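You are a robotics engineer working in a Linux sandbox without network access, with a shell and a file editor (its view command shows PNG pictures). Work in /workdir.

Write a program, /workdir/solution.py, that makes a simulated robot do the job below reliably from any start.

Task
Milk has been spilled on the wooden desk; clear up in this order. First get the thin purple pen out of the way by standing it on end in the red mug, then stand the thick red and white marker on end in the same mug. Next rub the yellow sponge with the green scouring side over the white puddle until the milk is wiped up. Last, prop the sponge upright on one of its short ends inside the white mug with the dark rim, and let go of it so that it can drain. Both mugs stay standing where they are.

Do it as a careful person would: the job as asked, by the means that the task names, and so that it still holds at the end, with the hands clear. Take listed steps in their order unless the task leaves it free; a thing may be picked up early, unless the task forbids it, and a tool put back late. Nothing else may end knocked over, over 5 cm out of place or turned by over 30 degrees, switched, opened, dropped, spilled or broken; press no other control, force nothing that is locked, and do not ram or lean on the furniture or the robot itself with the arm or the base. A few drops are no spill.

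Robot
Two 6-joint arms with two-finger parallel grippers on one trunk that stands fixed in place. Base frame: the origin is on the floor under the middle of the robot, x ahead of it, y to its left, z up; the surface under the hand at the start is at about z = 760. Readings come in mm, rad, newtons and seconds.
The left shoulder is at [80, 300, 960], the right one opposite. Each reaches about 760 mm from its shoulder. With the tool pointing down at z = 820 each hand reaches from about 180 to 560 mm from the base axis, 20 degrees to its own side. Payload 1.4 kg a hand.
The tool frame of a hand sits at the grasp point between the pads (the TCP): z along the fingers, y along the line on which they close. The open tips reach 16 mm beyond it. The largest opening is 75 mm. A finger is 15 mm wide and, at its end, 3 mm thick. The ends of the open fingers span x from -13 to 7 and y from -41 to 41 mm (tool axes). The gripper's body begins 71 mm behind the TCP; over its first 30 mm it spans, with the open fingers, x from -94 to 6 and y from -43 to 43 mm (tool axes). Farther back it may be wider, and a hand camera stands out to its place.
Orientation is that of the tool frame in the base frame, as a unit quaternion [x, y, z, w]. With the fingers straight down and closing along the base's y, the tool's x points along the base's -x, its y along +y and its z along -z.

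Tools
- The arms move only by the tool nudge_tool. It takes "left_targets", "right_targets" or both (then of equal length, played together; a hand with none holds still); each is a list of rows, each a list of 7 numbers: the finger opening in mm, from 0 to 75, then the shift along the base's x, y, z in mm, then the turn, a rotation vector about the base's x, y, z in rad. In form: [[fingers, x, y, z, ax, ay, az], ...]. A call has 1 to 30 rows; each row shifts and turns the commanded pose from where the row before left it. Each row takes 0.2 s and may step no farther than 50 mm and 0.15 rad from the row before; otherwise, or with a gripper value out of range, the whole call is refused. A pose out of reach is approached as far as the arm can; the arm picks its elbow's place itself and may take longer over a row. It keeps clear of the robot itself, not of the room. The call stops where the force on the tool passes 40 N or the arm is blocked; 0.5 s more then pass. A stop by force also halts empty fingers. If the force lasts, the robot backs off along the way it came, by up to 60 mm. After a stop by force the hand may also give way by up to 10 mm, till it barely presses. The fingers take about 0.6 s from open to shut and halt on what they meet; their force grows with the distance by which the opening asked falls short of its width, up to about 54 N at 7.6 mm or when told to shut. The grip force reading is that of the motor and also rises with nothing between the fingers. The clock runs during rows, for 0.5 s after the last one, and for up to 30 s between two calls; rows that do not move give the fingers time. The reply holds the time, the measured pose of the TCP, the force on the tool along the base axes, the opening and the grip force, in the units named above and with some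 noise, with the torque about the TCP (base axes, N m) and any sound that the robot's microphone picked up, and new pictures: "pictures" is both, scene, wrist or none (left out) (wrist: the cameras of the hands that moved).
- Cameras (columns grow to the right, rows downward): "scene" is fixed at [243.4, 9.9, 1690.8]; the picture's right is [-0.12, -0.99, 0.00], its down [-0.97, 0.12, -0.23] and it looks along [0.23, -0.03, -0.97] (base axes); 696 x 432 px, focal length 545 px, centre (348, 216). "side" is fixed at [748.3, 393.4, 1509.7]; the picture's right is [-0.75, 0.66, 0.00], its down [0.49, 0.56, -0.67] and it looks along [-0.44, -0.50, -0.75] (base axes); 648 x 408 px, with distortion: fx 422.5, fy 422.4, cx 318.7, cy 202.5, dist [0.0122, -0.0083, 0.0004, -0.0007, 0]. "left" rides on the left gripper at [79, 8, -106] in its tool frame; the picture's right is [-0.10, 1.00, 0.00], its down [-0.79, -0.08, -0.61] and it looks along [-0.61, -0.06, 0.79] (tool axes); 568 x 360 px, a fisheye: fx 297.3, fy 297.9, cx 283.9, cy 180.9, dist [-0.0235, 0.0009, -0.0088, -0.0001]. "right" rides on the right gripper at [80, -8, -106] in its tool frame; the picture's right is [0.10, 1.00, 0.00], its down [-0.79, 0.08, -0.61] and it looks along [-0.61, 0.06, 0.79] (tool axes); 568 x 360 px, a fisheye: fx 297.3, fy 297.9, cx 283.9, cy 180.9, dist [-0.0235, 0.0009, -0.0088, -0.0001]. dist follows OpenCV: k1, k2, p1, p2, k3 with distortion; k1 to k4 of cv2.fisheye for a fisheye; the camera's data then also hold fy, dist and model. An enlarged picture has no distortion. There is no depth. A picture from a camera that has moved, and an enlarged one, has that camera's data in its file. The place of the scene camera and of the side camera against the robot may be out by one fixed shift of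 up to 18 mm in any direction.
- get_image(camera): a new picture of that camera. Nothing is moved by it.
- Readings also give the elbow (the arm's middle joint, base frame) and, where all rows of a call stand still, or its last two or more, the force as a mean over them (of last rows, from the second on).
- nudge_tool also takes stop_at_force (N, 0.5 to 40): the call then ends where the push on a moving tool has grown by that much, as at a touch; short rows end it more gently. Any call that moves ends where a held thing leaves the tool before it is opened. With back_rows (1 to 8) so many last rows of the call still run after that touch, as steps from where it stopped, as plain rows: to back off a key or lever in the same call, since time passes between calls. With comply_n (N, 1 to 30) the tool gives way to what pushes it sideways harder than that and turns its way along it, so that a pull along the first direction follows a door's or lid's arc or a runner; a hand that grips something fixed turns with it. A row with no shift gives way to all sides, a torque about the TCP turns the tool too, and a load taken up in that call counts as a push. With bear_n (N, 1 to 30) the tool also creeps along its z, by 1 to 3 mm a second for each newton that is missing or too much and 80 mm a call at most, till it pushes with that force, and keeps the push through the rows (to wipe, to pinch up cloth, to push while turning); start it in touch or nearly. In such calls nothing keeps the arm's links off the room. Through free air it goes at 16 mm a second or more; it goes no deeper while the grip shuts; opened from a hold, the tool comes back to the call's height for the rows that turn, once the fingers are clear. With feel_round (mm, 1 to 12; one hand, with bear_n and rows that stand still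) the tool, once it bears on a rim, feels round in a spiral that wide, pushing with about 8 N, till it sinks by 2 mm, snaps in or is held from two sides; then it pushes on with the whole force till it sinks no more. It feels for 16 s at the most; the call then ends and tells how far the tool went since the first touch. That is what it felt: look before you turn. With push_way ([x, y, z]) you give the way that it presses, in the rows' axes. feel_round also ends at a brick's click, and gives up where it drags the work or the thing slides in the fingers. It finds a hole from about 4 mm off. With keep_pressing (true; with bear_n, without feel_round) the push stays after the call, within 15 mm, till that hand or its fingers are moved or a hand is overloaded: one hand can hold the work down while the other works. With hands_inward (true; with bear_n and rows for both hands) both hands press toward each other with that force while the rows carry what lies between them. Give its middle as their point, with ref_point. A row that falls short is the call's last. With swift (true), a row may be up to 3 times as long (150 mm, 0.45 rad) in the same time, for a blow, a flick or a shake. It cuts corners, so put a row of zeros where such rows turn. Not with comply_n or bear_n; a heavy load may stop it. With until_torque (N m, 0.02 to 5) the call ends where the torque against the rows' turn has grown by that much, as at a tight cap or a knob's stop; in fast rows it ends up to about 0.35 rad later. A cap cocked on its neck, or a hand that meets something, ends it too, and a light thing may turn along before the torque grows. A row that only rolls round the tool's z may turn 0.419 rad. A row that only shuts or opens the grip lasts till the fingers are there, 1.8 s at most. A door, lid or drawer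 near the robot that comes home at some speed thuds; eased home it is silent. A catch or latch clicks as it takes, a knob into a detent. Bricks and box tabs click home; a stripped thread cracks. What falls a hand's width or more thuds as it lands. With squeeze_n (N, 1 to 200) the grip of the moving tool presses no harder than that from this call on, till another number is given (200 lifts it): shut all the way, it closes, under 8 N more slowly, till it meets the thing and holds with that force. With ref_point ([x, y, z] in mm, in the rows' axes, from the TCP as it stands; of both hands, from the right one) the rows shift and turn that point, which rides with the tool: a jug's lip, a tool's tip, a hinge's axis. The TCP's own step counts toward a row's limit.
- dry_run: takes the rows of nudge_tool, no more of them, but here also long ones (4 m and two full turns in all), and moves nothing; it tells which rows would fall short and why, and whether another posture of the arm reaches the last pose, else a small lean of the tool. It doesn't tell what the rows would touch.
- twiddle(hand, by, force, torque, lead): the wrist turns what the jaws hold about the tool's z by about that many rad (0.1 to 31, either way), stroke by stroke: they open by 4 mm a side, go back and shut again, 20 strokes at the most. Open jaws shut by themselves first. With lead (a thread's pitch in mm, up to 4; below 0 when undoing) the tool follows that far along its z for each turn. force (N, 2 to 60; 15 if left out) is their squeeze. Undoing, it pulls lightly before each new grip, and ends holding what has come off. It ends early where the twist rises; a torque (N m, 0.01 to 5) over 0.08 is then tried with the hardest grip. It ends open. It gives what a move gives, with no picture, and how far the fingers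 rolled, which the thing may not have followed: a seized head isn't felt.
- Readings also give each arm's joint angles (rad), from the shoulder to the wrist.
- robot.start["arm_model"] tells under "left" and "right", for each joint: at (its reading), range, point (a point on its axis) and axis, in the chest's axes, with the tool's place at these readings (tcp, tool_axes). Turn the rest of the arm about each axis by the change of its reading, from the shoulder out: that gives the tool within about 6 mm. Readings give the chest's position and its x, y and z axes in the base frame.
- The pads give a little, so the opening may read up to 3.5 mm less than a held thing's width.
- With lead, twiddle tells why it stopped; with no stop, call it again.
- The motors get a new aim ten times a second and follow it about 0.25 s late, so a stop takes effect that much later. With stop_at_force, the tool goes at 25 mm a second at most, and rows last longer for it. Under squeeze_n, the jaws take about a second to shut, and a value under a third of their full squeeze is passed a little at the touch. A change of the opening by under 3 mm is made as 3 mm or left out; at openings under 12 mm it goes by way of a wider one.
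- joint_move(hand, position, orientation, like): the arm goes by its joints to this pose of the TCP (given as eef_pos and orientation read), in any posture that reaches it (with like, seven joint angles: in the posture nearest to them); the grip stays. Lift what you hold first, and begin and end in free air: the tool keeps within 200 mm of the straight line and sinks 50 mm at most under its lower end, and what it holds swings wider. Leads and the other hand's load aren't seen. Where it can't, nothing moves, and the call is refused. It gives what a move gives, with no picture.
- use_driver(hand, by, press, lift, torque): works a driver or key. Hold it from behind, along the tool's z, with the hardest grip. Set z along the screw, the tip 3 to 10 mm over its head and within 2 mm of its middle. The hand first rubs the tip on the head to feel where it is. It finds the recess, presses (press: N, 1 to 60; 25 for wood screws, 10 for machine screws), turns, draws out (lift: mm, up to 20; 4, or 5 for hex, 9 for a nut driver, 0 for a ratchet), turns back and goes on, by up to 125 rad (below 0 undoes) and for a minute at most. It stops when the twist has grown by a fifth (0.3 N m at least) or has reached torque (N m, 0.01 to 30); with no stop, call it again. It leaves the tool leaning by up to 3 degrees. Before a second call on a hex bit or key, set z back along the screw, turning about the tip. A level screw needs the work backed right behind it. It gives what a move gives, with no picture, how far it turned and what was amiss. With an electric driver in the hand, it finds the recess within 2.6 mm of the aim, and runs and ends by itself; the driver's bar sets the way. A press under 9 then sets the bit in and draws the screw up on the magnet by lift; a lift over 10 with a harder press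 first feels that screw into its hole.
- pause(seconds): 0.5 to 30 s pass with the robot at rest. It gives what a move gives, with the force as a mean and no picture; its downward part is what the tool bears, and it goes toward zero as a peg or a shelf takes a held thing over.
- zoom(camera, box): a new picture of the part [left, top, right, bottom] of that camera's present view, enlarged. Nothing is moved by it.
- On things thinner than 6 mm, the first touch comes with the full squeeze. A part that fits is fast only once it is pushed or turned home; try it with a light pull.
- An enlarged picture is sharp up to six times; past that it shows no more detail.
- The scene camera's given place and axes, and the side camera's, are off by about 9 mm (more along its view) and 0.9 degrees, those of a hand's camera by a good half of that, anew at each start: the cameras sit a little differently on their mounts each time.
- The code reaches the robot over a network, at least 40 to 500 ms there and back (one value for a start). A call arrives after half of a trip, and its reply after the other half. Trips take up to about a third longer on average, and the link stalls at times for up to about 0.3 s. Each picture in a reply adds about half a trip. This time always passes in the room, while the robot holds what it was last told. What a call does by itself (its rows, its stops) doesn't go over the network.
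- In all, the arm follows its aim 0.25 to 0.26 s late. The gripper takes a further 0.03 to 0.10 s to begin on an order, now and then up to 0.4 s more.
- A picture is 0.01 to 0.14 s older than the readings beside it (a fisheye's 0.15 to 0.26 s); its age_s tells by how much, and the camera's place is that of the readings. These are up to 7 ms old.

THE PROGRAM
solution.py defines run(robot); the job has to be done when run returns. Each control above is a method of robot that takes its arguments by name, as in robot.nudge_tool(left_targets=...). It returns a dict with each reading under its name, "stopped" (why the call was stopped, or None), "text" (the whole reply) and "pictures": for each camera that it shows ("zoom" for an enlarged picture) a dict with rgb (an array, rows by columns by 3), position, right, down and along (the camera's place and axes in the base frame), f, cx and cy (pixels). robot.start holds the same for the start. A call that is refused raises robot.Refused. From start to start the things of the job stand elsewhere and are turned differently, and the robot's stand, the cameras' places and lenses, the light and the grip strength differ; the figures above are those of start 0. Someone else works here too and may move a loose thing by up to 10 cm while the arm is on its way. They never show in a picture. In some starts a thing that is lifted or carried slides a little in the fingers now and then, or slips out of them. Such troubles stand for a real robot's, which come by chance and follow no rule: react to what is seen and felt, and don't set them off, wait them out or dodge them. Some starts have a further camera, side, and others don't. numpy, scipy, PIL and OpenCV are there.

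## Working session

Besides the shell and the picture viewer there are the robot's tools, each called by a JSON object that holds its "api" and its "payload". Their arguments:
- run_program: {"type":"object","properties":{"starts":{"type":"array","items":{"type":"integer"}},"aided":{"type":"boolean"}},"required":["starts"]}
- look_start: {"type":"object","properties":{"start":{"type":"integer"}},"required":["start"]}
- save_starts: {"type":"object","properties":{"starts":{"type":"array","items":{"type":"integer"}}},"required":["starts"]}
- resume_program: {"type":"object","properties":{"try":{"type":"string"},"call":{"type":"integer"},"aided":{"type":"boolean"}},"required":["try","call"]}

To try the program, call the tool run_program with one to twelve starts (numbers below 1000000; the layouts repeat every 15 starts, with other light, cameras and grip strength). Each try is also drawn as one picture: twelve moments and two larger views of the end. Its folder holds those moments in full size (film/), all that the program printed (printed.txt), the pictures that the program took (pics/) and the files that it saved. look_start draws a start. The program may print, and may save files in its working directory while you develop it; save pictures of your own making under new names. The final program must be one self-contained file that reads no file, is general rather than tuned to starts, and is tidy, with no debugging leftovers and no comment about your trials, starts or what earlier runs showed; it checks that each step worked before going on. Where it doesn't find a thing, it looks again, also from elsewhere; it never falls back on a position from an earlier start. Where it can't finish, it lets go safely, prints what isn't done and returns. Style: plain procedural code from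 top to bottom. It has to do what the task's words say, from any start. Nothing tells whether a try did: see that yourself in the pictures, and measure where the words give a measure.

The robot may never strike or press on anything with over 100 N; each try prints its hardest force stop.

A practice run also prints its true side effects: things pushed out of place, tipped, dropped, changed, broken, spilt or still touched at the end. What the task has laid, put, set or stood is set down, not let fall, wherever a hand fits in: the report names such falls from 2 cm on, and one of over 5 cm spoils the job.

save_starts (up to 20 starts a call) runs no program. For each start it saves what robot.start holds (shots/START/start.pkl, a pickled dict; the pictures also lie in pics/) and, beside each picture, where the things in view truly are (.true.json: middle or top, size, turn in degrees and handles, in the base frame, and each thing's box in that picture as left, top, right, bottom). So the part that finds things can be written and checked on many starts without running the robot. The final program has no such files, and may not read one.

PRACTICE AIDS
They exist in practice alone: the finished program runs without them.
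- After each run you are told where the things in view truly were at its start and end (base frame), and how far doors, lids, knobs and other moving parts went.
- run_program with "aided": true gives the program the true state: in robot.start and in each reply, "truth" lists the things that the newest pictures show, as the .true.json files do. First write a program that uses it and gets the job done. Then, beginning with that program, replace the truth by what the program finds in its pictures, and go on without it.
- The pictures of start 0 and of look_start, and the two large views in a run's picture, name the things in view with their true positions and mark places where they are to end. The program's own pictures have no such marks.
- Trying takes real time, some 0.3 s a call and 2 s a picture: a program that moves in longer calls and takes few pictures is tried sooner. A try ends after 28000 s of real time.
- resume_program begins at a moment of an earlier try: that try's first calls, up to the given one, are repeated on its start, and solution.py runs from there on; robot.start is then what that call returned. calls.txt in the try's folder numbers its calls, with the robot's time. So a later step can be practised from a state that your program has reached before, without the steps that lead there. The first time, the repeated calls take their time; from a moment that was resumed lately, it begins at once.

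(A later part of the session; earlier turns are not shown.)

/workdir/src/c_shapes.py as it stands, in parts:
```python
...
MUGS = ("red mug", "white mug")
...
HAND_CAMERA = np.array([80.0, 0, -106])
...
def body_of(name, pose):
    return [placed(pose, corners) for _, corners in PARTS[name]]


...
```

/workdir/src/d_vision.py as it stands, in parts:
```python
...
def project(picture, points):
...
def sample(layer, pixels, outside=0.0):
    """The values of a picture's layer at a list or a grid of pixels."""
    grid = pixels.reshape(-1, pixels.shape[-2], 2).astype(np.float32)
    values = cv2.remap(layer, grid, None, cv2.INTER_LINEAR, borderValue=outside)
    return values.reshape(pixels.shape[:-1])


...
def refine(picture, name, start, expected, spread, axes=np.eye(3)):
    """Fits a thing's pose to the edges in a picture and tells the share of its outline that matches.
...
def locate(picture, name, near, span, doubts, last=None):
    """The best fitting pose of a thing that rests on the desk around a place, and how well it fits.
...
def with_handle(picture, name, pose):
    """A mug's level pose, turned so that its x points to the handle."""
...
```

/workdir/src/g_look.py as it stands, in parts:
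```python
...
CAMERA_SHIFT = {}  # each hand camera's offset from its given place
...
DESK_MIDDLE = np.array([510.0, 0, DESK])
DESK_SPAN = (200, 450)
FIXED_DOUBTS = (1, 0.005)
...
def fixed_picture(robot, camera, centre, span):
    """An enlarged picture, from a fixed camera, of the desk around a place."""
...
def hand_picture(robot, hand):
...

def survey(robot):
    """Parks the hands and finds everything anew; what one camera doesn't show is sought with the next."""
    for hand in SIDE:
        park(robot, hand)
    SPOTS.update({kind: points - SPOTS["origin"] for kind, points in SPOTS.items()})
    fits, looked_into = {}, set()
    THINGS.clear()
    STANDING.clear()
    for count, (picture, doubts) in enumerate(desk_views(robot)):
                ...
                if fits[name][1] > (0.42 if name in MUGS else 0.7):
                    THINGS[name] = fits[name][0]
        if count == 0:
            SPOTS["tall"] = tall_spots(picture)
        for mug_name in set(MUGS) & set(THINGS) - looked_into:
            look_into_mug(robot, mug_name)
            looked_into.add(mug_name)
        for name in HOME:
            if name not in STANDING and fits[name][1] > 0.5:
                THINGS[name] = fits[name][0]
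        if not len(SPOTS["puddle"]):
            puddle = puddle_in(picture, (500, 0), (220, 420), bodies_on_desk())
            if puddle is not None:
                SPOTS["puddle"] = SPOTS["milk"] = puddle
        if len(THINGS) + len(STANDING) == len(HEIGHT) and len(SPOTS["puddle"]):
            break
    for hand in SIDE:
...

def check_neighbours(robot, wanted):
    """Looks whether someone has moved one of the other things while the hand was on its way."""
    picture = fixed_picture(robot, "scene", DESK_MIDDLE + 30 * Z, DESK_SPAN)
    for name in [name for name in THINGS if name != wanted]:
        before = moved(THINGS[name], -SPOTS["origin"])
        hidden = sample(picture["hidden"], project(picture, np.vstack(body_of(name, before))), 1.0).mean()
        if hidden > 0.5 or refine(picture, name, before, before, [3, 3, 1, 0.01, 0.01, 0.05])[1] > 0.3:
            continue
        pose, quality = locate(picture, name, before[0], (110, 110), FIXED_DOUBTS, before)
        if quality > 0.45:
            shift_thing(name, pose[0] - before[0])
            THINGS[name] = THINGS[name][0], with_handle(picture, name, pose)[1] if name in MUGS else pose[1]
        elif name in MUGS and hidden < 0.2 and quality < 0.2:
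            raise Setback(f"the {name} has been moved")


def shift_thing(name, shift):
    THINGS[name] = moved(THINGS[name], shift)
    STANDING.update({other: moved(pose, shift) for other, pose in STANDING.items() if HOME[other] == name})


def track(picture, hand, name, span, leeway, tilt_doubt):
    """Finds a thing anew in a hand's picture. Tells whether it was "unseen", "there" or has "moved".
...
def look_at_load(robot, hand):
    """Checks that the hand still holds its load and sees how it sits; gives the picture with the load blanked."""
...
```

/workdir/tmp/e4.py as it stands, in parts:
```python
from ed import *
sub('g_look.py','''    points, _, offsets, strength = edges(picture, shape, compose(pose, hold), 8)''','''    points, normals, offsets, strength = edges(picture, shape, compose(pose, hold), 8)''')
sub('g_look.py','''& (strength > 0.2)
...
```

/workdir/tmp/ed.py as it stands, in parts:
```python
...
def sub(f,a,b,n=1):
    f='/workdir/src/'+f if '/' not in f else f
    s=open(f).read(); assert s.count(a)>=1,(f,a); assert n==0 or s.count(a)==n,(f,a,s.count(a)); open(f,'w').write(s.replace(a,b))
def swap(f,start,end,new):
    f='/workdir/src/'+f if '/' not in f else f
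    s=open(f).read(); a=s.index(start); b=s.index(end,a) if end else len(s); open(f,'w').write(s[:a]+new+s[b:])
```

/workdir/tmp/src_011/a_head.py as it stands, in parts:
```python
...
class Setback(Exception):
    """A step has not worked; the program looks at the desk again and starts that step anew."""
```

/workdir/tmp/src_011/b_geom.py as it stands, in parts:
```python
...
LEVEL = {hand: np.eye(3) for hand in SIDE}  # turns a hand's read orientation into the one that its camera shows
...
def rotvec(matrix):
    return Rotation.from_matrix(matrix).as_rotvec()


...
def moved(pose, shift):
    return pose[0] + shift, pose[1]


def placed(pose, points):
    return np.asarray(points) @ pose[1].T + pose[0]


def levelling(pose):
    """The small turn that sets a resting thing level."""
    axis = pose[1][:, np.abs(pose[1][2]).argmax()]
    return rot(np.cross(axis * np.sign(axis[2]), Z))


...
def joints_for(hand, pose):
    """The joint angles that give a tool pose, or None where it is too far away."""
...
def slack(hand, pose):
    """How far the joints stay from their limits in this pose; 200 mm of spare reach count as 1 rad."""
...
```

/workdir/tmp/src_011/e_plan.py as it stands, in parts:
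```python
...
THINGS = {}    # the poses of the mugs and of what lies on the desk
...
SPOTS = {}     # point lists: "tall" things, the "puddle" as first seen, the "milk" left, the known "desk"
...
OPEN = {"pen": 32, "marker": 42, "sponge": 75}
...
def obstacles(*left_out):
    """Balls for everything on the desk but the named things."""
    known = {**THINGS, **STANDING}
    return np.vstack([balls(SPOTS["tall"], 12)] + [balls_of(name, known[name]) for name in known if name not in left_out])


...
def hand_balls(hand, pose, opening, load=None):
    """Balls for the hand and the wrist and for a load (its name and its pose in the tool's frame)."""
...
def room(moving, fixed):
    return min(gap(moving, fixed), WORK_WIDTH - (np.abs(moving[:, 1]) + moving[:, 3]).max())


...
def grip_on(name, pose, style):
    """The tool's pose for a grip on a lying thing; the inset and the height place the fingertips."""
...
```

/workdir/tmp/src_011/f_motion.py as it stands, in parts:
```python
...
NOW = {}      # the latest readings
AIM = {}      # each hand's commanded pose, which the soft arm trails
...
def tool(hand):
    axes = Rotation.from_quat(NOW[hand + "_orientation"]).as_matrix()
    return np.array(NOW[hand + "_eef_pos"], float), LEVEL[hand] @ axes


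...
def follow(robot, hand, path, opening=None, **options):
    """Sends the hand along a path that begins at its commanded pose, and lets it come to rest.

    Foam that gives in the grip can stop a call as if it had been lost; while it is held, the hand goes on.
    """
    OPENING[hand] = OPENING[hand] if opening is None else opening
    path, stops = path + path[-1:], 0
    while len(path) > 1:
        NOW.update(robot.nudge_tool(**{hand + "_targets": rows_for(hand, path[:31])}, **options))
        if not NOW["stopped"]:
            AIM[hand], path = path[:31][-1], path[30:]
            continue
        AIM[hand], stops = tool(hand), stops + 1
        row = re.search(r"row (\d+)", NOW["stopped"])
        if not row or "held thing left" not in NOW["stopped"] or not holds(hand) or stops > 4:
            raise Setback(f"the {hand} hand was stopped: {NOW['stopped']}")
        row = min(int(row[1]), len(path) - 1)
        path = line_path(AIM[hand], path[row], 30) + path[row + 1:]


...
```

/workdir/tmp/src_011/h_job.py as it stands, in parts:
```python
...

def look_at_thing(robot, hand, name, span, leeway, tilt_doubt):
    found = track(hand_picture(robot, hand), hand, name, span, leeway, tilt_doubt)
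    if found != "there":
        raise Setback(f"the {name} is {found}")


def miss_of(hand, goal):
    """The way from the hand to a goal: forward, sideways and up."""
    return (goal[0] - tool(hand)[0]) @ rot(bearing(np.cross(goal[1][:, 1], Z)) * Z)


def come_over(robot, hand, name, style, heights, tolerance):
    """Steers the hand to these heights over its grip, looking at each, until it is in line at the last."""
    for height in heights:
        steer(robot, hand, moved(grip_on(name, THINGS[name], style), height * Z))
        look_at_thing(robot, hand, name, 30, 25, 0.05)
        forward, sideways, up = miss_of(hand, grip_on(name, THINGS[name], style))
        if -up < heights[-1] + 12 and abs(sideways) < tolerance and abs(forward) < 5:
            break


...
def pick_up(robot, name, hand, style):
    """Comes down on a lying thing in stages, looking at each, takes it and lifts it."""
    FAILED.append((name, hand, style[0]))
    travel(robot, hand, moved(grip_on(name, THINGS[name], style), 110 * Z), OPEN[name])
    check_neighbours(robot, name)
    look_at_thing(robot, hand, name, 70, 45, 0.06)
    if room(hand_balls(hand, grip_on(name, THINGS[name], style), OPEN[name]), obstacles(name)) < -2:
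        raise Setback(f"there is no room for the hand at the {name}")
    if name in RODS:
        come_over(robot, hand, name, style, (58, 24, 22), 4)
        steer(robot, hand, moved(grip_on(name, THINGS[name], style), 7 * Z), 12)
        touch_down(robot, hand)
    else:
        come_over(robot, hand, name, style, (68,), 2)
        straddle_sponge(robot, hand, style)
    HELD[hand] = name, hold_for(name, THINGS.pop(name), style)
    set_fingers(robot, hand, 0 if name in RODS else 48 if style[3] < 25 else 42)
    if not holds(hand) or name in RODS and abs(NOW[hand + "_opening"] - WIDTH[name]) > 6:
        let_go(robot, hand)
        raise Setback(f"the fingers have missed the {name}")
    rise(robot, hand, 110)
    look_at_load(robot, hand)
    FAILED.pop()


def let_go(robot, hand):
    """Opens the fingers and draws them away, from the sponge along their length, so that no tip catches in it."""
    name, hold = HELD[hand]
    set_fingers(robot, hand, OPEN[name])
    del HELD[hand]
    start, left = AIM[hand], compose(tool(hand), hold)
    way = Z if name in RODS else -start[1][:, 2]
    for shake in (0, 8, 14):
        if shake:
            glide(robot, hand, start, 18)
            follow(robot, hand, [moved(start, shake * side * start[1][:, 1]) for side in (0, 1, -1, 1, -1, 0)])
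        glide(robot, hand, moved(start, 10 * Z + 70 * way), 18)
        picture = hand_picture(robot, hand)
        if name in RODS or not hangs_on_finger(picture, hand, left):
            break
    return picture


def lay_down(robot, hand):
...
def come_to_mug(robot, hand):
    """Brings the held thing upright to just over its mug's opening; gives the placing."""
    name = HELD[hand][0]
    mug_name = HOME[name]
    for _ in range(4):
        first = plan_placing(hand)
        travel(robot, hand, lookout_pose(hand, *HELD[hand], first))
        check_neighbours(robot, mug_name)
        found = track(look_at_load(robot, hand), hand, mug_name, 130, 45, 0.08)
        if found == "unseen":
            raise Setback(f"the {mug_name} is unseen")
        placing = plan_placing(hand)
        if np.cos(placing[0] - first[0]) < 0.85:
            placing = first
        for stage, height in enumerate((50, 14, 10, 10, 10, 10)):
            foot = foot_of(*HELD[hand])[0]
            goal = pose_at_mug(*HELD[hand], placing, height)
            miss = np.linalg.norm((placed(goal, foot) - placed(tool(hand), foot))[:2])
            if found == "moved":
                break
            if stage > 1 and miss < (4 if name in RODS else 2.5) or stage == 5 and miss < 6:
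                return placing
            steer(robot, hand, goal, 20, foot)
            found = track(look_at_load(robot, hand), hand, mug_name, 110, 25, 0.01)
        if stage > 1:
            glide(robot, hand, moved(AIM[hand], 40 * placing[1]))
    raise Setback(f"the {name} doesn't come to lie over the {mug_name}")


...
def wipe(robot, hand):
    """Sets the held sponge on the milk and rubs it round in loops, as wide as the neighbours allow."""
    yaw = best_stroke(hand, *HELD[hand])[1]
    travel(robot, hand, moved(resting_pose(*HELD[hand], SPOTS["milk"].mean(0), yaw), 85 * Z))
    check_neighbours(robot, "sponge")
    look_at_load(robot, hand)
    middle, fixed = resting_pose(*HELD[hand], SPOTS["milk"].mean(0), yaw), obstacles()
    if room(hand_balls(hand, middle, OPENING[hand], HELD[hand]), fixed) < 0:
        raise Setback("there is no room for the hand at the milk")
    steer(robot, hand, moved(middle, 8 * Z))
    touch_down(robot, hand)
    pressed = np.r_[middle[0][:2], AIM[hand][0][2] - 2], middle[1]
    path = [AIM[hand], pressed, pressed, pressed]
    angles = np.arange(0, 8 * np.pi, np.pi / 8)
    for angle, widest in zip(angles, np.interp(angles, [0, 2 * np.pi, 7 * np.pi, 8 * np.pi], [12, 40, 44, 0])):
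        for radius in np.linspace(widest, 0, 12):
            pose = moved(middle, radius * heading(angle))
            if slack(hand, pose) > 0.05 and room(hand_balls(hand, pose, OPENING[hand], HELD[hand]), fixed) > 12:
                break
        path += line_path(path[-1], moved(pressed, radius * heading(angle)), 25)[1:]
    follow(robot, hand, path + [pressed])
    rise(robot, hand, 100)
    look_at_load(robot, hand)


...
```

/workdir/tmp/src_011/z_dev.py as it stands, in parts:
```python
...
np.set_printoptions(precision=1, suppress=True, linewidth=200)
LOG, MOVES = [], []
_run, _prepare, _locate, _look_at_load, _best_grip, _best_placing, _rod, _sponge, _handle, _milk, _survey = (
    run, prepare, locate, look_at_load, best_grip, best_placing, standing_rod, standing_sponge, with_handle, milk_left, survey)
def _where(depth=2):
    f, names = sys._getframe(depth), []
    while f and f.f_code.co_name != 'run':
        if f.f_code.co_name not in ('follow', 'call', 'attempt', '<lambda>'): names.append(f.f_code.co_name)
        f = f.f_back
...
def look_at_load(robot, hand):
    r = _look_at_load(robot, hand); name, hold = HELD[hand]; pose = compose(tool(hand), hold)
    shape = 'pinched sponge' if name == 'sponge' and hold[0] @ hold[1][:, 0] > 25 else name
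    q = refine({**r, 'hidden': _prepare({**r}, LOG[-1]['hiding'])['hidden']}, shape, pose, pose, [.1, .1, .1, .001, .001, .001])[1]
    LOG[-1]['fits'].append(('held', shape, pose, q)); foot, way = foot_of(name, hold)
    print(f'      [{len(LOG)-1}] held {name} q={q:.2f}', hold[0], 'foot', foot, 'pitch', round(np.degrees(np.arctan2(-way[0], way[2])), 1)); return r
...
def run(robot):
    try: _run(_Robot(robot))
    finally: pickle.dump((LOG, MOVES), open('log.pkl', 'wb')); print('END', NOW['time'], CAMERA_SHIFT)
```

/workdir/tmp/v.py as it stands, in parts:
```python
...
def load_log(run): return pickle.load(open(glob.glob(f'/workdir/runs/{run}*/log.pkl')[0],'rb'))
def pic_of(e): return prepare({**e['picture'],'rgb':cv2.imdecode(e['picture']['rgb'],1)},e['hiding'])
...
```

```bash
cd /workdir; n=$(grep -n 'PLAN sponge middle' runs/011_start9/printed.txt | head -1 | cut -d: -f1); sed -n "$((n+30)),$((n+85))p" runs/011_start9/printed.txt | grep -v truth | cut -c1-260 | sed -E 's/ +/ /g'; sed -n "$((n+30)),$((n+85))p" runs/011_start9/printed.txt | grep truth | sed -E "s/.*('sponge', [^)]*).*/\1/" | uniq | tr '\n' ' '
```

```text
 [94] held sponge q=0.70 [ 1. -0.8 13.4] foot [-34.8 -1.1 43.8] pitch 49.6
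218 t=283.0 r wipe/travel n=6 [414.4 -67.6 875.9] lag [ 0.3 -3.2 5.7] [ 0.6 -0.1 0. ] F [-1.6, -2.0, 1.6] o 42.1 6.4 
 [96] held sponge q=0.74 [ 0.9 -0.6 13.4] foot [-34.8 -1.9 44. ] pitch 49.4
221 t=285.4 r wipe/steer/glide n=6 [415.6 -60.3 791. ] lag [2.1 1.2 3.5] [ 0.7 0.1 -0.3] F [0.2, -0.3, 2.0] o 42.1 6.9 
222 t=286.4 r wipe/touch_down/glide n=2 [415.3 -59.9 785.1] lag [1.8 1.6 3.6] [ 0.7 0.1 -0.3] F [0.0, -0.4, 2.3] o 42.1 6.7 
223 t=287.4 r wipe/touch_down/glide n=2 [416.7 -59.4 782.3] lag [3.2 2.1 6.8] [ 0.8 -0.2 -0.2] F [-0.1, -1.1, 4.0] o 42.1 7.5 
224 t=288.4 r wipe/touch_down/glide n=2 [417.9 -59.6 779.5] lag [ 4.4 1.9 10. ] [ 0.5 -0.8 -0.3] F [-1.1, -0.7, 5.1] o 42.4 7.7 
225 t=290.7 r wipe n=30 [419.4 -60.2 780.9] lag [34.5 33.4 13.4] [-2.7 0.5 0.6] F [-0.3, -0.4, 0.0] o 42.1 7.6 stopped in row 7 (right hand): the held thing left the tool; the commanded pose is now the measured one 
226 t=292.3 r wipe n=30 [420.8 -51.2 781. ] lag [-34.7 13.4 13.5] [-0.9 -3.1 -1.5] F [-0.3, -0.8, 1.4] o 42.4 7.6 stopped in row 3 (right hand): the held thing left the tool; the commanded pose is now the measured one 
227 t=295.8 r wipe n=30 [436.6 -75.4 782. ] lag [ -6.8 -40.4 14.5] [-5.6 3. 0.8] F [-0.8, 0.1, 0.1] o 42.1 7.4 stopped in row 13 (right hand): the held thing left the tool; the commanded pose is now the measured one 
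228 t=297.1 r wipe n=30 [443. -68.8 781.6] lag [12.7 35.4 14.1] [-5. 1.1 0. ] F [2.3, 3.2, 0.3] o 42.1 7.2 stopped in row 3 (right hand): the held thing left the tool; the commanded pose is now the measured one 
229 t=300.6 r wipe n=30 [433.2 -84.5 779.6] lag [-11.1 10.5 12.1] [ 3.2 -1. 1.4] F [1.1, 0.2, 2.2] o 42.4 7.3 stopped in row 15 (right hand): the force on the tool passed its limit at 40 N (the readings are from after the stop); the commanded pose is now t
Setback: the right hand was stopped: stopped in row 15 (right hand): the force on the tool passed its limit at 40 N (the readings are from after the stop); the commanded pose is now the measured one
230 t=302.4 r recover/glide n=6 [429.2 -87.3 900.2] lag [-4. -2.8 -7.7] [-0.9 1.1 -0. ] F [0.2, -0.1, -2.8] o 42.1 6.8 
231 t=305.2 r recover/lay_down/travel n=8 [529.6 -23.1 873.2] lag [-2.5 -0.5 3.1] [-0. -0.3 -0.2] F [-1.2, -1.4, 1.0] o 42.1 6.7 
 [97] held sponge q=0.71 [ 0.9 -0.6 14. ] foot [-34.6 -1.1 44.8] pitch 49.0
233 t=307.8 r recover/lay_down/steer/glide n=5 [534.8 -20.9 794.9] lag [0.7 1.1 4.5] [-0.1 -0.1 0.2] F [-2.4, -1.3, 3.2] o 42.1 7.0 
234 t=308.8 r recover/lay_down/touch_down/glide n=2 [534.7 -21.2 789. ] lag [0.6 0.8 4.6] [-0.1 -0.1 0.1] F [0.0, 0.4, 1.2] o 42.1 6.9 
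235 t=309.8 r recover/lay_down/touch_down/glide n=2 [536. -20.5 785.5] lag [1.9 1.5 7.1] [ 0.1 -0.5 0.1] F [-0.5, 0.3, 2.8] o 42.1 6.7 
236 t=310.8 r recover/lay_down/touch_down/glide n=2 [536.8 -20.2 783.1] lag [ 2.7 1.8 10.7] [ 0.3 -0.8 0.1] F [-0.7, -0.8, 3.3] o 42.4 7.4 
237 t=311.9 r recover/lay_down/let_go/set_fingers n=1 [537. -20.6 783.3] lag [ 2.9 1.4 10.9] [ 0.1 -0.9 -0. ] F [-2.4, -1.8, 3.4] o 74.9 0.1 
238 t=313.7 r recover/lay_down/let_go/glide n=6 [493.9 -41.6 829.9] lag [ 2.5 -1.8 -5. ] [-0.2 0.1 -0.1] F [6.3, 3.4, -2.9] o 74.9 0.0 
 hangs False
240 t=315.1 r recover/park/rise/glide n=3 [489.5 -44.6 870. ] lag [ -1.9 -4.8 -10. ] [-0.8 0.8 -0.2] F [0.8, 0.0, -1.8] o 74.9 0.1 
241 t=318.2 r recover/park/travel n=12 [ 291.3 -352.7 957.5] lag [ 1.3 -2.7 -2.5] [-0.5 0.3 0.1] F [4.3, -0.6, 1.1] o 74.9 0.1 
 [99] locate pen q=0.28 [464.6 120.4 764.4] x [-0.42, -0.91, 0.0]
 [99] locate marker q=0.25 [477.8 132.3 769. ] x [-0.95, -0.3, 0.0]
 [99] locate sponge q=0.94 [550.3 -20.6 775.4] x [0.84, 0.54, -0.0]
 [99] locate red mug q=0.72 [474.7 123.9 855.1] x [1.0, 0.04, 0.0]
'sponge', [535.0, -63.0, 852.0], None 'sponge', [419.0, -70.0, 869.0], None 'sponge', [420.0, -63.0, 784.0], None 'sponge', [420.0, -63.0, 778.0], None 'sponge', [421.0, -62.0, 777.0], None 'sponge', [422.0, -62.0, 776.0], None 'sponge', [423.0, -62.0, 777.0], None 'sponge', [425.0, -55.0, 777.0], None 'sponge', [440.0, -78.0, 777.0], None 'sponge', [446.0, -71.0, 777.0], None 'sponge', [436.0, -85.0, 776.0], None 'sponge', [432.0, -89.0, 893.0], None 'sponge', [533.0, -22.0, 865.0], None 'sponge', [539.0, -21.0, 787.0], None 'sponge', [539.0, -21.0, 781.0], None 'sponge', [540.0, -20.0, 778.0], None 'sponge', [540.0, -20.0, 777.0], None 'sponge', [541.0, -20.0, 776.0], None 
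```

```bash
cd /workdir/tmp; cat > t7.py <<'E'
from v import *
L,M=load_log('011_start9')
LEVEL.update(L[96]['level']); print(L[96]['things'].keys(), L[96]['spots']['origin'])
for h,path,q,t,w,held in M:
    if w=='wipe':
        print(np.array(q).round(2).tolist(), t[0]); last=path
for p in last[:20]:
    b=hand_balls('right',p,42); print(p[0], joints_for('right',p).round(2).tolist(), round(slack('right',p),2), 'low',(b[:,2]-b[:,3]).min().round(0), placed(p,HAND_CAMERA))
E
python t7.py; sed -n 222,232p ../runs/011_start9/calls.txt; ls ../runs/011_start9/film
```

```text
dict_keys(['red mug', 'white mug']) [-3.7  3.1 -1. ]
[0.73, 0.6, 0.0, 1.99, 0.04, 2.08, 0.51] [419.4 -60.2 780.9]
[0.76, 0.61, 0.0, 2.01, -0.03, 2.13, 0.56] [420.8 -51.2 781. ]
[0.68, 0.63, 0.0, 1.91, 0.12, 2.06, 0.45] [436.6 -75.4 782. ]
[0.69, 0.65, 0.0, 1.89, 0.1, 2.08, 0.46] [443.  -68.8 781.6]
[0.63, 0.55, 0.0, 2.12, -0.15, 1.97, 0.44] [433.2 -84.5 779.6]
[443.  -68.8 781.6] [0.69, 0.65, 1.89, 0.1, 2.08, 0.46] 0.82 low 761.0 [313.9 -66.1 812.5]
[442.7 -52.5 774.5] [0.71, 0.68, 1.88, 0.06, 2.07, 0.5] 0.81 low 754.0 [313.2 -51.1 804.3]
[442.3 -36.1 767.5] [0.73, 0.71, 1.86, 0.03, 2.06, 0.53] 0.79 low 748.0 [312.6 -36.  796. ]
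[429.3 -27.3 767.5] [0.77, 0.7, 1.87, 0.04, 2.08, 0.57] 0.8 low 748.0 [299.6 -27.2 796. ]
[413.9 -24.2 767.5] [0.8, 0.68, 1.91, 0.04, 2.09, 0.6] 0.84 low 748.0 [284.2 -24.  796. ]
[398.4 -27.2 767.5] [0.82, 0.65, 1.98, 0.03, 2.11, 0.63] 0.9 low 748.0 [268.7 -27.  796. ]
[385.2 -35.9 767.5] [0.83, 0.61, 2.05, -0.0, 2.11, 0.64] 0.98 low 748.0 [255.5 -35.7 796. ]
[376.3 -49.  767.5] [0.83, 0.57, 2.13, -0.04, 2.11, 0.63] 0.93 low 748.0 [246.6 -48.8 796. ]
[373.1 -64.6 767.5] [0.8, 0.53, 2.19, -0.09, 2.1, 0.61] 0.86 low 748.0 [243.4 -64.4 796. ]
[376.1 -80.2 767.5] [0.76, 0.51, 2.24, -0.13, 2.08, 0.57] 0.81 low 748.0 [246.4 -80.1 796. ]
[384.9 -93.6 767.5] [0.72, 0.5, 2.26, -0.17, 2.05, 0.52] 0.79 low 748.0 [255.2 -93.4 796. ]
[ 398.2 -102.5  767.5] [0.67, 0.51, 2.25, -0.18, 2.03, 0.48] 0.81 low 748.0 [ 268.5 -102.4  796. ]
[ 413.9 -105.8  767.5] [0.63, 0.54, 2.2, -0.18, 2.01, 0.44] 0.85 low 748.0 [ 284.2 -105.6  796. ]
[ 429.7 -102.7  767.5] [0.62, 0.58, 2.14, -0.15, 2.0, 0.43] 0.92 low 748.0 [ 300.  -102.6  796. ]
[443.2 -93.8 767.5] [0.61, 0.62, 2.06, -0.12, 2.0, 0.43] 0.98 low 748.0 [313.5 -93.7 796. ]
[452.2 -80.5 767.5] [0.63, 0.66, 1.98, -0.07, 2.01, 0.44] 0.91 low 748.0 [322.5 -80.3 796. ]
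[455.5 -64.6 767.5] [0.66, 0.69, 1.91, -0.03, 2.02, 0.46] 0.84 low 748.0 [325.8 -64.4 796. ]
[452.4 -48.6 767.5] [0.69, 0.71, 1.87, 0.01, 2.04, 0.5] 0.8 low 748.0 [322.7 -48.5 796. ]
[443.4 -35.  767.5] [0.73, 0.72, 1.85, 0.04, 2.06, 0.53] 0.78 low 748.0 [313.7 -34.9 796. ]
[429.9 -25.9 767.5] [0.77, 0.71, 1.87, 0.05, 2.08, 0.57] 0.8 low 748.0 [300.2 -25.7 796. ]
222 286.4 s nudge_tool
223 287.4 s nudge_tool
224 288.4 s nudge_tool
225 290.7 s nudge_tool
226 292.3 s nudge_tool
227 295.8 s nudge_tool
228 297.1 s nudge_tool
229 300.6 s nudge_tool
230 302.4 s nudge_tool
231 305.2 s nudge_tool
232 305.4 s get_image
00_0s.png
01_24s.png
02_41s.png
03_68s.png
04_88s.png
05_116s.png
06_141s.png
07_180s.png
08_212s.png
09_265s.png
10_312s.png
11_368s.png
```

```bash
cd /workdir/tmp; cat > t8.py <<'E'
from v import *
for run in ('008','011_start2','011_start3','011_start4','011_start9'):
    L,M=load_log(run); A={}
    for h,path,q,t,w,held in M:
        k='/'.join(w.split('/')[-3:])
        if k.endswith('steer/glide'): A.setdefault((k.split('/')[0],h[0]),[]).append(t[0]-path[-1][0])
    for k,v in sorted(A.items()):
        v=np.array(v); print(run,k,len(v),'xy',np.sort(np.linalg.norm(v[:,:2],axis=1))[-3:],'z',np.sort(v[:,2])[-3:])
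E
python t8.py | grep -v -E "wipe|lay_down"
```

```text
008 ('come_to_mug', 'l') 6 xy [2.3 3.3 3.8] z [4.3 6.3 7.2]
008 ('come_to_mug', 'r') 2 xy [0.5 2.1] z [-5.8  3. ]
008 ('pick_up', 'l') 21 xy [4.2 4.6 4.8] z [ 9.3 10.1 12.5]
008 ('pick_up', 'r') 19 xy [5.6 6.2 6.3] z [ 9.8 10.8 11.5]
011_start2 ('come_over', 'l') 2 xy [0.6 1.1] z [3.4 5.8]
011_start2 ('come_over', 'r') 8 xy [3.6 4.  4.4] z [ 8.   8.8 10.7]
011_start2 ('come_to_mug', 'l') 3 xy [0.1 1.7 3.6] z [1.4 4.7 8.8]
011_start2 ('come_to_mug', 'r') 12 xy [4.2 4.5 6.7] z [2.7 5.3 6. ]
011_start2 ('pick_up', 'l') 1 xy [0.9] z [-2.6]
011_start2 ('pick_up', 'r') 2 xy [2.4 2.8] z [5.2 9.5]
011_start2 ('straddle_sponge', 'r') 4 xy [1.9 2.  2.1] z [ 5.2  7.6 10.2]
011_start3 ('come_over', 'l') 9 xy [3.4 6.4 7.4] z [4.1 4.1 8.7]
011_start3 ('come_over', 'r') 22 xy [7.2 9.  9.8] z [6.2 7.2 8.4]
011_start3 ('come_to_mug', 'l') 4 xy [2.1 4.5 4.8] z [-5.2  2.   4.4]
011_start3 ('come_to_mug', 'r') 4 xy [1.8 2.4 3.3] z [-4.5  0.8  2.7]
011_start3 ('pick_up', 'l') 2 xy [0.2 1.9] z [3.6 6.5]
011_start3 ('straddle_sponge', 'l') 2 xy [2.8 6. ] z [0.4 2.9]
011_start3 ('straddle_sponge', 'r') 14 xy [4.1 9.4 9.5] z [7.4 7.8 8.6]
011_start4 ('come_over', 'l') 4 xy [3.5 3.8 6.5] z [5.2 6.6 7.3]
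011_start4 ('come_over', 'r') 4 xy [2.5 2.7 2.7] z [5.5 5.6 9.7]
011_start4 ('come_to_mug', 'l') 4 xy [2.4 3.2 4.7] z [-0.8  2.7  4.8]
011_start4 ('come_to_mug', 'r') 5 xy [2.7 2.7 3. ] z [0.4 3.1 4.5]
011_start4 ('pick_up', 'l') 2 xy [2.3 3. ] z [5.3 7.4]
011_start4 ('straddle_sponge', 'r') 4 xy [3.  5.2 5.7] z [3.6 7.9 8.8]
011_start9 ('come_over', 'l') 12 xy [ 9.9 16.7 18.2] z [12.4 14.5 18.5]
011_start9 ('come_over', 'r') 4 xy [2.4 3.7 3.7] z [6.7 7.7 9.6]
011_start9 ('come_to_mug', 'l') 12 xy [2.2 2.5 2.5] z [2.1 4.5 4.7]
011_start9 ('come_to_mug', 'r') 5 xy [2.1 2.4 3.1] z [1.8 3.7 6.8]
011_start9 ('pick_up', 'l') 5 xy [ 2.4  3.1 16.8] z [ 4.4  5.  19. ]
011_start9 ('straddle_sponge', 'r') 4 xy [3.9 3.9 4. ] z [6.2 6.9 7.4]
```

```bash
cd /workdir/tmp; cat > t9.py <<'E'
from v import *
import time
for run in ('011_start2','011_start3','011_start4','011_start9'):
    L,M=load_log(run)
    for i,e in enumerate(L):
        if e['where'].endswith('look_at_thing/hand_picture') and (i%2==0 or run[-1]=='9'):
            pic=pic_of(e); s=''; want=e['fits'][0][1]
            for name,pose in e['things'].items():
                if name==want: continue
                f=locate(pic,name,pose[0],(0,0),(8,.04),pose); g=locate(pic,name,pose[0],(110,110),(8,.04),pose)
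                d=np.linalg.norm((g[0][0]-pose[0])[:2])
                if g[1]>.33 and d>14: s+=f" {name} here {f[1]:.2f}/{np.linalg.norm((f[0][0]-pose[0])[:2]):.0f} best {g[1]:.2f}/{d:.0f} z{g[0][0][2]-pose[0][2]:.0f} t{np.degrees(np.linalg.norm(rotvec(levelling(g[0])))):.0f};"
            if s: print(run[-1],i,want,'|',s)
E
time python t9.py
```

```text
2 4 pen |  marker here 0.02/16 best 0.85/40 z-3 t0; sponge here 0.03/15 best 0.96/27 z24 t3; red mug here 0.49/23 best 0.64/24 z9 t4; white mug here 0.16/14 best 0.67/47 z18 t1;
2 6 pen |  marker here 0.05/19 best 0.42/78 z-21 t3; sponge here 0.68/19 best 0.78/27 z5 t4;
2 20 marker |  white mug here 0.00/0 best 0.38/158 z-6 t2;
2 62 sponge |  white mug here 0.00/0 best 0.37/63 z16 t11;
3 4 pen |  marker here 0.85/27 best 0.85/27 z-0 t1; sponge here 0.96/20 best 0.96/20 z15 t3; red mug here 0.76/14 best 0.76/14 z8 t4;
3 54 sponge |  white mug here 0.00/0 best 0.34/80 z-4 t5;
3 56 sponge |  white mug here 0.00/0 best 0.37/74 z-5 t5;
3 86 sponge |  white mug here 0.00/0 best 0.38/103 z-2 t2;
3 88 sponge |  white mug here 0.00/0 best 0.40/115 z-6 t2;
3 100 sponge |  white mug here 0.00/0 best 0.35/106 z0 t4;
3 102 sponge |  white mug here 0.00/0 best 0.33/112 z-9 t5;
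3 116 sponge |  red mug here 0.61/15 best 0.61/15 z2 t2;
3 128 sponge |  red mug here 0.70/15 best 0.70/15 z-9 t3; white mug here 0.78/26 best 0.78/26 z3 t1;
3 130 sponge |  white mug here 0.00/0 best 0.33/98 z1 t4;
3 132 sponge |  red mug here 0.72/18 best 0.72/18 z4 t3; white mug here 0.00/0 best 0.49/242 z-16 t1;
3 148 sponge |  red mug here 0.70/20 best 0.70/20 z4 t2;
4 4 pen |  sponge here 0.94/26 best 0.94/26 z-8 t2; red mug here 0.67/22 best 0.67/22 z-3 t1; white mug here 0.84/23 best 0.84/23 z-9 t1;
4 20 marker |  white mug here 0.67/17 best 0.67/17 z-5 t2;
4 34 sponge |  red mug here 0.37/24 best 0.37/24 z17 t2;
4 36 sponge |  white mug here 0.60/21 best 0.60/21 z7 t2;
4 38 sponge |  red mug here 0.67/17 best 0.67/17 z3 t7;
4 52 sponge |  red mug here 0.56/15 best 0.56/15 z5 t5;
9 4 pen |  red mug here 0.17/25 best 0.68/81 z6 t3;
9 5 pen |  red mug here 0.30/38 best 0.39/97 z2 t4;
9 23 marker |  red mug here 0.63/14 best 0.63/14 z-4 t1;
9 24 marker |  sponge here 0.25/28 best 0.37/39 z-0 t0;
9 105 sponge |  white mug here 0.66/15 best 0.66/15 z2 t2;
real	0m20.298s
user	0m20.384s
sys	0m0.104s
```

```bash
cd /workdir/tmp; cat > e5.py <<'E'
from ed import *
swap('g_look.py','def check_neighbours','def shift_thing','''def check_neighbours(robot, wanted, close_view=None):
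    """Tells whether someone has moved one of the other things; what the arm hides is sought in a hand's picture."""
    picture, changed = fixed_picture(robot, "scene", DESK_MIDDLE + 30 * Z, DESK_SPAN), False
    for name in [name for name in THINGS if name != wanted]:
        view, before, least = picture, moved(THINGS[name], -SPOTS["origin"]), 6
        hidden = sample(view["hidden"], project(view, np.vstack(body_of(name, before))), 1.0).mean()
        if refine(view, name, before, before, [3, 3, 1, 0.01, 0.01, 0.05])[1] > 0.3:
            continue
        pose, quality = locate(view, name, before[0], (110, 110), FIXED_DOUBTS, before)
        if quality < 0.55 and close_view:
            view, before, least = close_view, THINGS[name], 32
            pose, quality = locate(view, name, before[0], (110, 110), (8, 0.04), before)
        shift = (pose[0] - before[0]) * [1, 1, 0]
        if quality > 0.55 and (np.linalg.norm(shift) > least or hidden < 0.2):
            shift_thing(name, shift)
            THINGS[name] = THINGS[name][0], with_handle(view, name, pose)[1] if name in MUGS else levelling(pose) @ pose[1]
            changed = True
        elif name in MUGS and hidden < 0.2 and quality < 0.3:
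            raise Setback(f"the {name} has been moved")
    return changed


''')
swap('h_job.py','def look_at_thing','def miss_of','''def look_at_thing(robot, hand, name, span, leeway, tilt_doubt):
    picture = hand_picture(robot, hand)
    found = track(picture, hand, name, span, leeway, tilt_doubt)
    if found != "there":
        raise Setback(f"the {name} is {found}")
    return picture


''')
sub('h_job.py','''        look_at_thing(robot, hand, name, 30, 25, 0.05)
''','''        if np.linalg.norm(tool(hand)[0] - AIM[hand][0]) > 19:
            raise Setback(f"the hand is held up on its way to the {name}")
        look_at_thing(robot, hand, name, 30, 25, 0.05)
''')
sub('h_job.py','''    check_neighbours(robot, name)
    look_at_thing(robot, hand, name, 70, 45, 0.06)
    if room(hand_balls(hand, grip_on(name, THINGS[name], style), OPEN[name]), obstacles(name)) < -2:
        raise Setback(f"there is no room for the hand at the {name}")
''','''    look_at_thing(robot, hand, name, 70, 45, 0.06)
    changed = check_neighbours(robot, name, hand_picture(robot, hand))
    if room(hand_balls(hand, grip_on(name, THINGS[name], style), OPEN[name]), obstacles(name)) < (25 if changed else -2):
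        raise Setback(f"there is no room for the hand at the {name}")
''')
sub('h_job.py','''    picture = hand_picture(robot, hand)
    found = track(picture, hand, name, span, leeway, tilt_doubt)
    if found != "there":
        raise Setback(f"the {name} is {found}")
    return picture
''','''    found = track(hand_picture(robot, hand), hand, name, span, leeway, tilt_doubt)
    if found != "there":
        raise Setback(f"the {name} is {found}")
''')
sub('h_job.py','''        check_neighbours(robot, mug_name)
        found = track(look_at_load(robot, hand), hand, mug_name, 130, 45, 0.08)
        if found == "unseen":
            raise Setback(f"the {mug_name} is unseen")
''','''        found = track(look_at_load(robot, hand), hand, mug_name, 130, 45, 0.08)
        if found == "unseen":
            raise Setback(f"the {mug_name} is unseen")
        check_neighbours(robot, mug_name, look_at_load(robot, hand))
''')
sub('h_job.py','''    check_neighbours(robot, "sponge")
    look_at_load(robot, hand)
''','''    check_neighbours(robot, "sponge", look_at_load(robot, hand))
''')
sub('f_motion.py','stops > 4','stops > 12')
sub('g_look.py','fits[name][1] > 0.5:','fits[name][1] > (0.58 if name == "sponge" else 0.5):')
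# dev log to a file
s=open('/workdir/src/z_dev.py').read()
s=s.replace("LOG, MOVES = [], []\n","""LOG, MOVES = [], []
import builtins
_file = open('log.txt', 'w')
def print(*a):
    builtins.print(*a, file=_file, flush=True)
    if str(a[0]).startswith(('Setback', 'Not', 'END', 'MOVED')): builtins.print(NOW.get('time'), *[str(x)[:110] for x in a])
""")
s=s.replace("def survey(robot):","""_check = check_neighbours
def check_neighbours(*a):
    r = _check(*a)
    if r: print('MOVED neighbour')
    return r
def survey(robot):""")
s=s.replace("shape = 'pinched sponge' if name == 'sponge' and hold[0] @ hold[1][:, 0] > 25 else name","shape = 'pinched sponge' if name == 'sponge' else name")
s=s.replace("print('END', NOW['time'], CAMERA_SHIFT)","print('END')")
open('/workdir/src/z_dev.py','w').write(s)
E
python e5.py; bash build.sh; grep -n "def with_handle" -A8 ../src/d_vision.py; sed -n 1,30p ../src/z_dev.py | head -14
```

```text
1441 solution.py
230:def with_handle(picture, name, pose):
231-    """A mug's level pose, turned so that its x points to the handle."""
232-    own = shadow(picture, body_of(name, pose), 1)
233-    layer = np.where(np.maximum(own, picture["hidden"]) > 0, 0.45, picture["red" if name == "red mug" else "pale"])
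234-    poses = [(pose[0], rot(yaw * Z)) for yaw in np.radians(np.arange(0, 360, 4))]
235-    scores = sample(layer.astype(np.float32), project(picture, [handle_points(p) for p in poses])).mean(1)
236-    return poses[sum(np.roll(scores, shift) for shift in range(-2, 3)).argmax()]
237-
238-


# ---------------------------------------------------------------- development log
import pickle, sys, time
np.set_printoptions(precision=1, suppress=True, linewidth=200)
LOG, MOVES = [], []
import builtins
_file = open('log.txt', 'w')
def print(*a):
    builtins.print(*a, file=_file, flush=True)
    if str(a[0]).startswith(('Setback', 'Not', 'END', 'MOVED')): builtins.print(NOW.get('time'), *[str(x)[:110] for x in a])
_run, _prepare, _locate, _look_at_load, _best_grip, _best_placing, _rod, _sponge, _handle, _milk, _survey = (
    run, prepare, locate, look_at_load, best_grip, best_placing, standing_rod, standing_sponge, with_handle, milk_left, survey)
def _where(depth=2):
```

{"api": "run_program", "payload": {"starts": [5,6,7,8,10,11,12,13,14,15,16,9], "aided": true}}

```text
start 5: the program ran to its end; ended at 260 s after 222 calls; force stops 0; side effects: none; picture: runs/012_start5/film.png
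truly, at the start (base frame, mm): pen middle [453.0, 19.0, 765.0], turned -11.0 degrees; mug middle [514.0, 128.0, 807.0], turned -59.0 degrees; marker pen middle [402.0, 225.0, 769.0], turned 81.0 degrees; sponge middle [531.0, -55.0, 776.0]; enamel mug middle [464.0, -195.0, 800.0], turned 157.0 degrees; dust cloth middle [487.0, -396.0, 761.0], its own corners [[383.0, -496.0, 761.0], [581.0, -500.0, 762.0], [585.0, -302.0, 762.0], [391.0, -297.0, 762.0]], 100% lying open; step six button middle [563.0, 316.0, 800.0], slid to -0.0 (shut 0.0, open 3.0); step seven button middle [563.0, 280.0, 800.0], slid to -0.0 (shut 0.0, open 3.0); step five button middle [563.0, 352.0, 800.0], slid to -0.0 (shut 0.0, open 3.0); step eight button middle [563.0, 244.0, 800.0], slid to -0.0 (shut 0.0, open 3.0); step four button middle [563.0, 388.0, 800.0], slid to -0.0 (shut 0.0, open 3.0); step three button middle [563.0, 424.0, 800.0], slid to -0.0 (shut 0.0, open 3.0); step two button middle [563.0, 460.0, 800.0], slid to -0.0 (shut 0.0, open 3.0); tap tempo button middle [619.0, 370.0, 808.0], slid to -0.0 (shut 0.0, open 3.0); pattern clear button middle [619.0, 420.0, 808.0], slid to -0.0 (shut 0.0, open 3.0); drum machine middle [625.0, 370.0, 790.0], turned -90.0 degrees
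truly, at the end (base frame, mm): pen middle [490.0, 139.0, 829.0], turned -8.0 degrees; mug middle [519.0, 128.0, 807.0], turned -59.0 degrees; marker pen middle [499.0, 153.0, 831.0], turned 176.0 degrees; sponge middle [478.0, -204.0, 811.0]; enamel mug middle [464.0, -195.0, 800.0], turned 157.0 degrees; dust cloth middle [487.0, -396.0, 761.0], its own corners [[383.0, -496.0, 761.0], [581.0, -500.0, 762.0], [585.0, -302.0, 762.0], [391.0, -297.0, 762.0]], 100% lying open; step five button middle [563.0, 352.0, 800.0], slid to -0.0 (shut 0.0, open 3.0); step six button middle [563.0, 316.0, 800.0], slid to -0.0 (shut 0.0, open 3.0); step four button middle [563.0, 388.0, 800.0], slid to -0.0 (shut 0.0, open 3.0); step seven button middle [563.0, 280.0, 800.0], slid to -0.0 (shut 0.0, open 3.0); step three button middle [563.0, 424.0, 800.0], slid to -0.0 (shut 0.0, open 3.0); step eight button middle [563.0, 244.0, 800.0], slid to -0.0 (shut 0.0, open 3.0); step two button middle [563.0, 460.0, 800.0], slid to -0.0 (shut 0.0, open 3.0); step one button middle [563.0, 496.0, 800.0], slid to -0.0 (shut 0.0, open 3.0); tap tempo button middle [619.0, 370.0, 808.0], slid to -0.0 (shut 0.0, open 3.0); pattern clear button middle [619.0, 420.0, 808.0], slid to -0.0 (shut 0.0, open 3.0)
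truly, parts that move: step six button slides from 0 (shut) to 3 (open) mm: -0 at the start, -0 to -0 on the way, -0 at the end; step seven button slides from 0 (shut) to 3 (open) mm: -0 at the start, -0 to -0 on the way, -0 at the end; step five button slides from 0 (shut) to 3 (open) mm: -0 at the start, -0 to -0 on the way, -0 at the end; step eight button slides from 0 (shut) to 3 (open) mm: -0 at the start, -0 to -0 on the way, -0 at the end; step four button slides from 0 (shut) to 3 (open) mm: -0 at the start, -0 to -0 on the way, -0 at the end; step three button slides from 0 (shut) to 3 (open) mm: -0 at the start, -0 to -0 on the way, -0 at the end; step two button slides from 0 (shut) to 3 (open) mm: -0 at the start, -0 to -0 on the way, -0 at the end; tap tempo button slides from 0 (shut) to 3 (open) mm: -0 at the start, -0 to -0 on the way, -0 at the end
74.1 Setback: the marker has not gone into the red mug
110.7 Setback: the left hand was stopped: stopped in row 5 (left hand): the held thing left the tool; the commanded pose is n
258.0 END

start 6: the program ran to its end; ended at 354 s after 254 calls; force stops 0; side effects: none; picture: runs/012_start6/film.png
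truly, at the start (base frame, mm): pen middle [501.0, -16.0, 765.0], turned 15.0 degrees; mug middle [548.0, 70.0, 807.0], turned 0.0 degrees; marker pen middle [430.0, 227.0, 769.0], turned 129.0 degrees; sponge middle [548.0, -128.0, 776.0]; enamel mug middle [518.0, -270.0, 800.0], turned -153.0 degrees; step five button middle [563.0, 302.0, 800.0], slid to -0.0 (shut 0.0, open 3.0); step four button middle [563.0, 338.0, 800.0], slid to -0.0 (shut 0.0, open 3.0); step six button middle [563.0, 266.0, 800.0], slid to -0.0 (shut 0.0, open 3.0); step three button middle [563.0, 374.0, 800.0], slid to -0.0 (shut 0.0, open 3.0); step seven button middle [563.0, 230.0, 800.0], slid to -0.0 (shut 0.0, open 3.0); dust cloth middle [487.0, -446.0, 761.0], its own corners [[383.0, -546.0, 761.0], [581.0, -550.0, 762.0], [585.0, -352.0, 762.0], [391.0, -347.0, 762.0]], 100% lying open; step two button middle [563.0, 410.0, 800.0], slid to -0.0 (shut 0.0, open 3.0); step eight button middle [563.0, 194.0, 800.0], slid to -0.0 (shut 0.0, open 3.0); step one button middle [563.0, 446.0, 800.0], slid to -0.0 (shut 0.0, open 3.0); tap tempo button middle [619.0, 320.0, 808.0], slid to -0.0 (shut 0.0, open 3.0); pattern clear button middle [619.0, 370.0, 808.0], slid to -0.0 (shut 0.0, open 3.0)
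truly, at the end (base frame, mm): pen middle [509.0, 61.0, 830.0], turned 18.0 degrees; mug middle [548.0, 70.0, 807.0], turned 0.0 degrees; marker pen middle [522.0, 74.0, 828.0], turned 161.0 degrees; sponge middle [529.0, -262.0, 811.0]; enamel mug middle [518.0, -270.0, 800.0], turned -153.0 degrees; dust cloth middle [487.0, -446.0, 761.0], its own corners [[383.0, -546.0, 761.0], [581.0, -550.0, 762.0], [585.0, -352.0, 762.0], [391.0, -347.0, 762.0]], 100% lying open; step four button middle [563.0, 338.0, 800.0], slid to -0.0 (shut 0.0, open 3.0); step three button middle [563.0, 374.0, 800.0], slid to -0.0 (shut 0.0, open 3.0); step five button middle [563.0, 302.0, 800.0], slid to -0.0 (shut 0.0, open 3.0); step two button middle [563.0, 410.0, 800.0], slid to -0.0 (shut 0.0, open 3.0); step six button middle [563.0, 266.0, 800.0], slid to -0.0 (shut 0.0, open 3.0); step one button middle [563.0, 446.0, 800.0], slid to -0.0 (shut 0.0, open 3.0); step seven button middle [563.0, 230.0, 800.0], slid to -0.0 (shut 0.0, open 3.0); step eight button middle [563.0, 194.0, 800.0], slid to -0.0 (shut 0.0, open 3.0); pattern clear button middle [619.0, 370.0, 808.0], slid to -0.0 (shut 0.0, open 3.0); tap tempo button middle [619.0, 320.0, 808.0], slid to -0.0 (shut 0.0, open 3.0)
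truly, parts that move: step five button slides from 0 (shut) to 3 (open) mm: -0 at the start, -0 to -0 on the way, -0 at the end; step four button slides from 0 (shut) to 3 (open) mm: -0 at the start, -0 to -0 on the way, -0 at the end; step six button slides from 0 (shut) to 3 (open) mm: -0 at the start, -0 to -0 on the way, -0 at the end; step three button slides from 0 (shut) to 3 (open) mm: -0 at the start, -0 to -0 on the way, -0 at the end; step seven button slides from 0 (shut) to 3 (open) mm: -0 at the start, -0 to -0 on the way, -0 at the end; step two button slides from 0 (shut) to 3 (open) mm: -0 at the start, -0 to -0 on the way, -0 at the end; step eight button slides from 0 (shut) to 3 (open) mm: -0 at the start, -0 to -0 on the way, -0 at the end; step one button slides from 0 (shut) to 3 (open) mm: -0 at the start, -0 to -0 on the way, -0 at the end
90.7 Setback: the marker has not gone into the red mug
285.8 Setback: the right hand was stopped: stopped in row 3 (right hand): the held thing left the tool; the commanded pose is
350.3 END

start 7: the program ran to its end; ended at 197 s after 155 calls; force stops 0; side effects: none; picture: runs/012_start7/film.png
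truly, at the start (base frame, mm): pen middle [495.0, -20.0, 765.0], turned 0.0 degrees; mug middle [514.0, 65.0, 807.0], turned -150.0 degrees; marker pen middle [367.0, 180.0, 769.0], turned 100.0 degrees; sponge middle [540.0, -110.0, 776.0]; enamel mug middle [463.0, -268.0, 800.0], turned -64.0 degrees; step five button middle [563.0, 302.0, 800.0], slid to -0.0 (shut 0.0, open 3.0); step four button middle [563.0, 338.0, 800.0], slid to -0.0 (shut 0.0, open 3.0); step six button middle [563.0, 266.0, 800.0], slid to -0.0 (shut 0.0, open 3.0); step three button middle [563.0, 374.0, 800.0], slid to -0.0 (shut 0.0, open 3.0); step seven button middle [563.0, 230.0, 800.0], slid to -0.0 (shut 0.0, open 3.0); dust cloth middle [487.0, -446.0, 761.0], its own corners [[383.0, -546.0, 761.0], [581.0, -550.0, 762.0], [585.0, -352.0, 762.0], [391.0, -347.0, 762.0]], 100% lying open; step two button middle [563.0, 410.0, 800.0], slid to -0.0 (shut 0.0, open 3.0); step eight button middle [563.0, 194.0, 800.0], slid to -0.0 (shut 0.0, open 3.0); step one button middle [563.0, 446.0, 800.0], slid to -0.0 (shut 0.0, open 3.0); tap tempo button middle [619.0, 320.0, 808.0], slid to -0.0 (shut 0.0, open 3.0); pattern clear button middle [619.0, 370.0, 808.0], slid to -0.0 (shut 0.0, open 3.0)
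truly, at the end (base frame, mm): pen middle [509.0, 72.0, 829.0], turned 4.0 degrees; mug middle [514.0, 65.0, 807.0], turned -150.0 degrees; marker pen middle [524.0, 88.0, 831.0], turned 136.0 degrees; sponge middle [456.0, -252.0, 811.0]; enamel mug middle [463.0, -268.0, 800.0], turned -64.0 degrees; dust cloth middle [487.0, -446.0, 761.0], its own corners [[383.0, -546.0, 761.0], [581.0, -550.0, 762.0], [585.0, -352.0, 762.0], [391.0, -347.0, 762.0]], 100% lying open; step four button middle [563.0, 338.0, 800.0], slid to -0.0 (shut 0.0, open 3.0); step three button middle [563.0, 374.0, 800.0], slid to -0.0 (shut 0.0, open 3.0); step five button middle [563.0, 302.0, 800.0], slid to -0.0 (shut 0.0, open 3.0); step two button middle [563.0, 410.0, 800.0], slid to -0.0 (shut 0.0, open 3.0); step six button middle [563.0, 266.0, 800.0], slid to -0.0 (shut 0.0, open 3.0); step one button middle [563.0, 446.0, 800.0], slid to -0.0 (shut 0.0, open 3.0); step seven button middle [563.0, 230.0, 800.0], slid to -0.0 (shut 0.0, open 3.0); step eight button middle [563.0, 194.0, 800.0], slid to -0.0 (shut 0.0, open 3.0); pattern clear button middle [619.0, 370.0, 808.0], slid to -0.0 (shut 0.0, open 3.0); tap tempo button middle [619.0, 320.0, 808.0], slid to -0.0 (shut 0.0, open 3.0)
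truly, parts that move: step five button slides from 0 (shut) to 3 (open) mm: -0 at the start, -0 to -0 on the way, -0 at the end; step four button slides from 0 (shut) to 3 (open) mm: -0 at the start, -0 to -0 on the way, -0 at the end; step six button slides from 0 (shut) to 3 (open) mm: -0 at the start, -0 to -0 on the way, -0 at the end; step three button slides from 0 (shut) to 3 (open) mm: -0 at the start, -0 to -0 on the way, -0 at the end; step seven button slides from 0 (shut) to 3 (open) mm: -0 at the start, -0 to -0 on the way, -0 at the end; step two button slides from 0 (shut) to 3 (open) mm: -0 at the start, -0 to -0 on the way, -0 at the end; step eight button slides from 0 (shut) to 3 (open) mm: -0 at the start, -0 to -0 on the way, -0 at the end; step one button slides from 0 (shut) to 3 (open) mm: -0 at the start, -0 to -0 on the way, -0 at the end
194.4 END

start 8: the program ran to its end; ended at 249 s after 164 calls; force stops 0; side effects: none; picture: runs/012_start8/film.png
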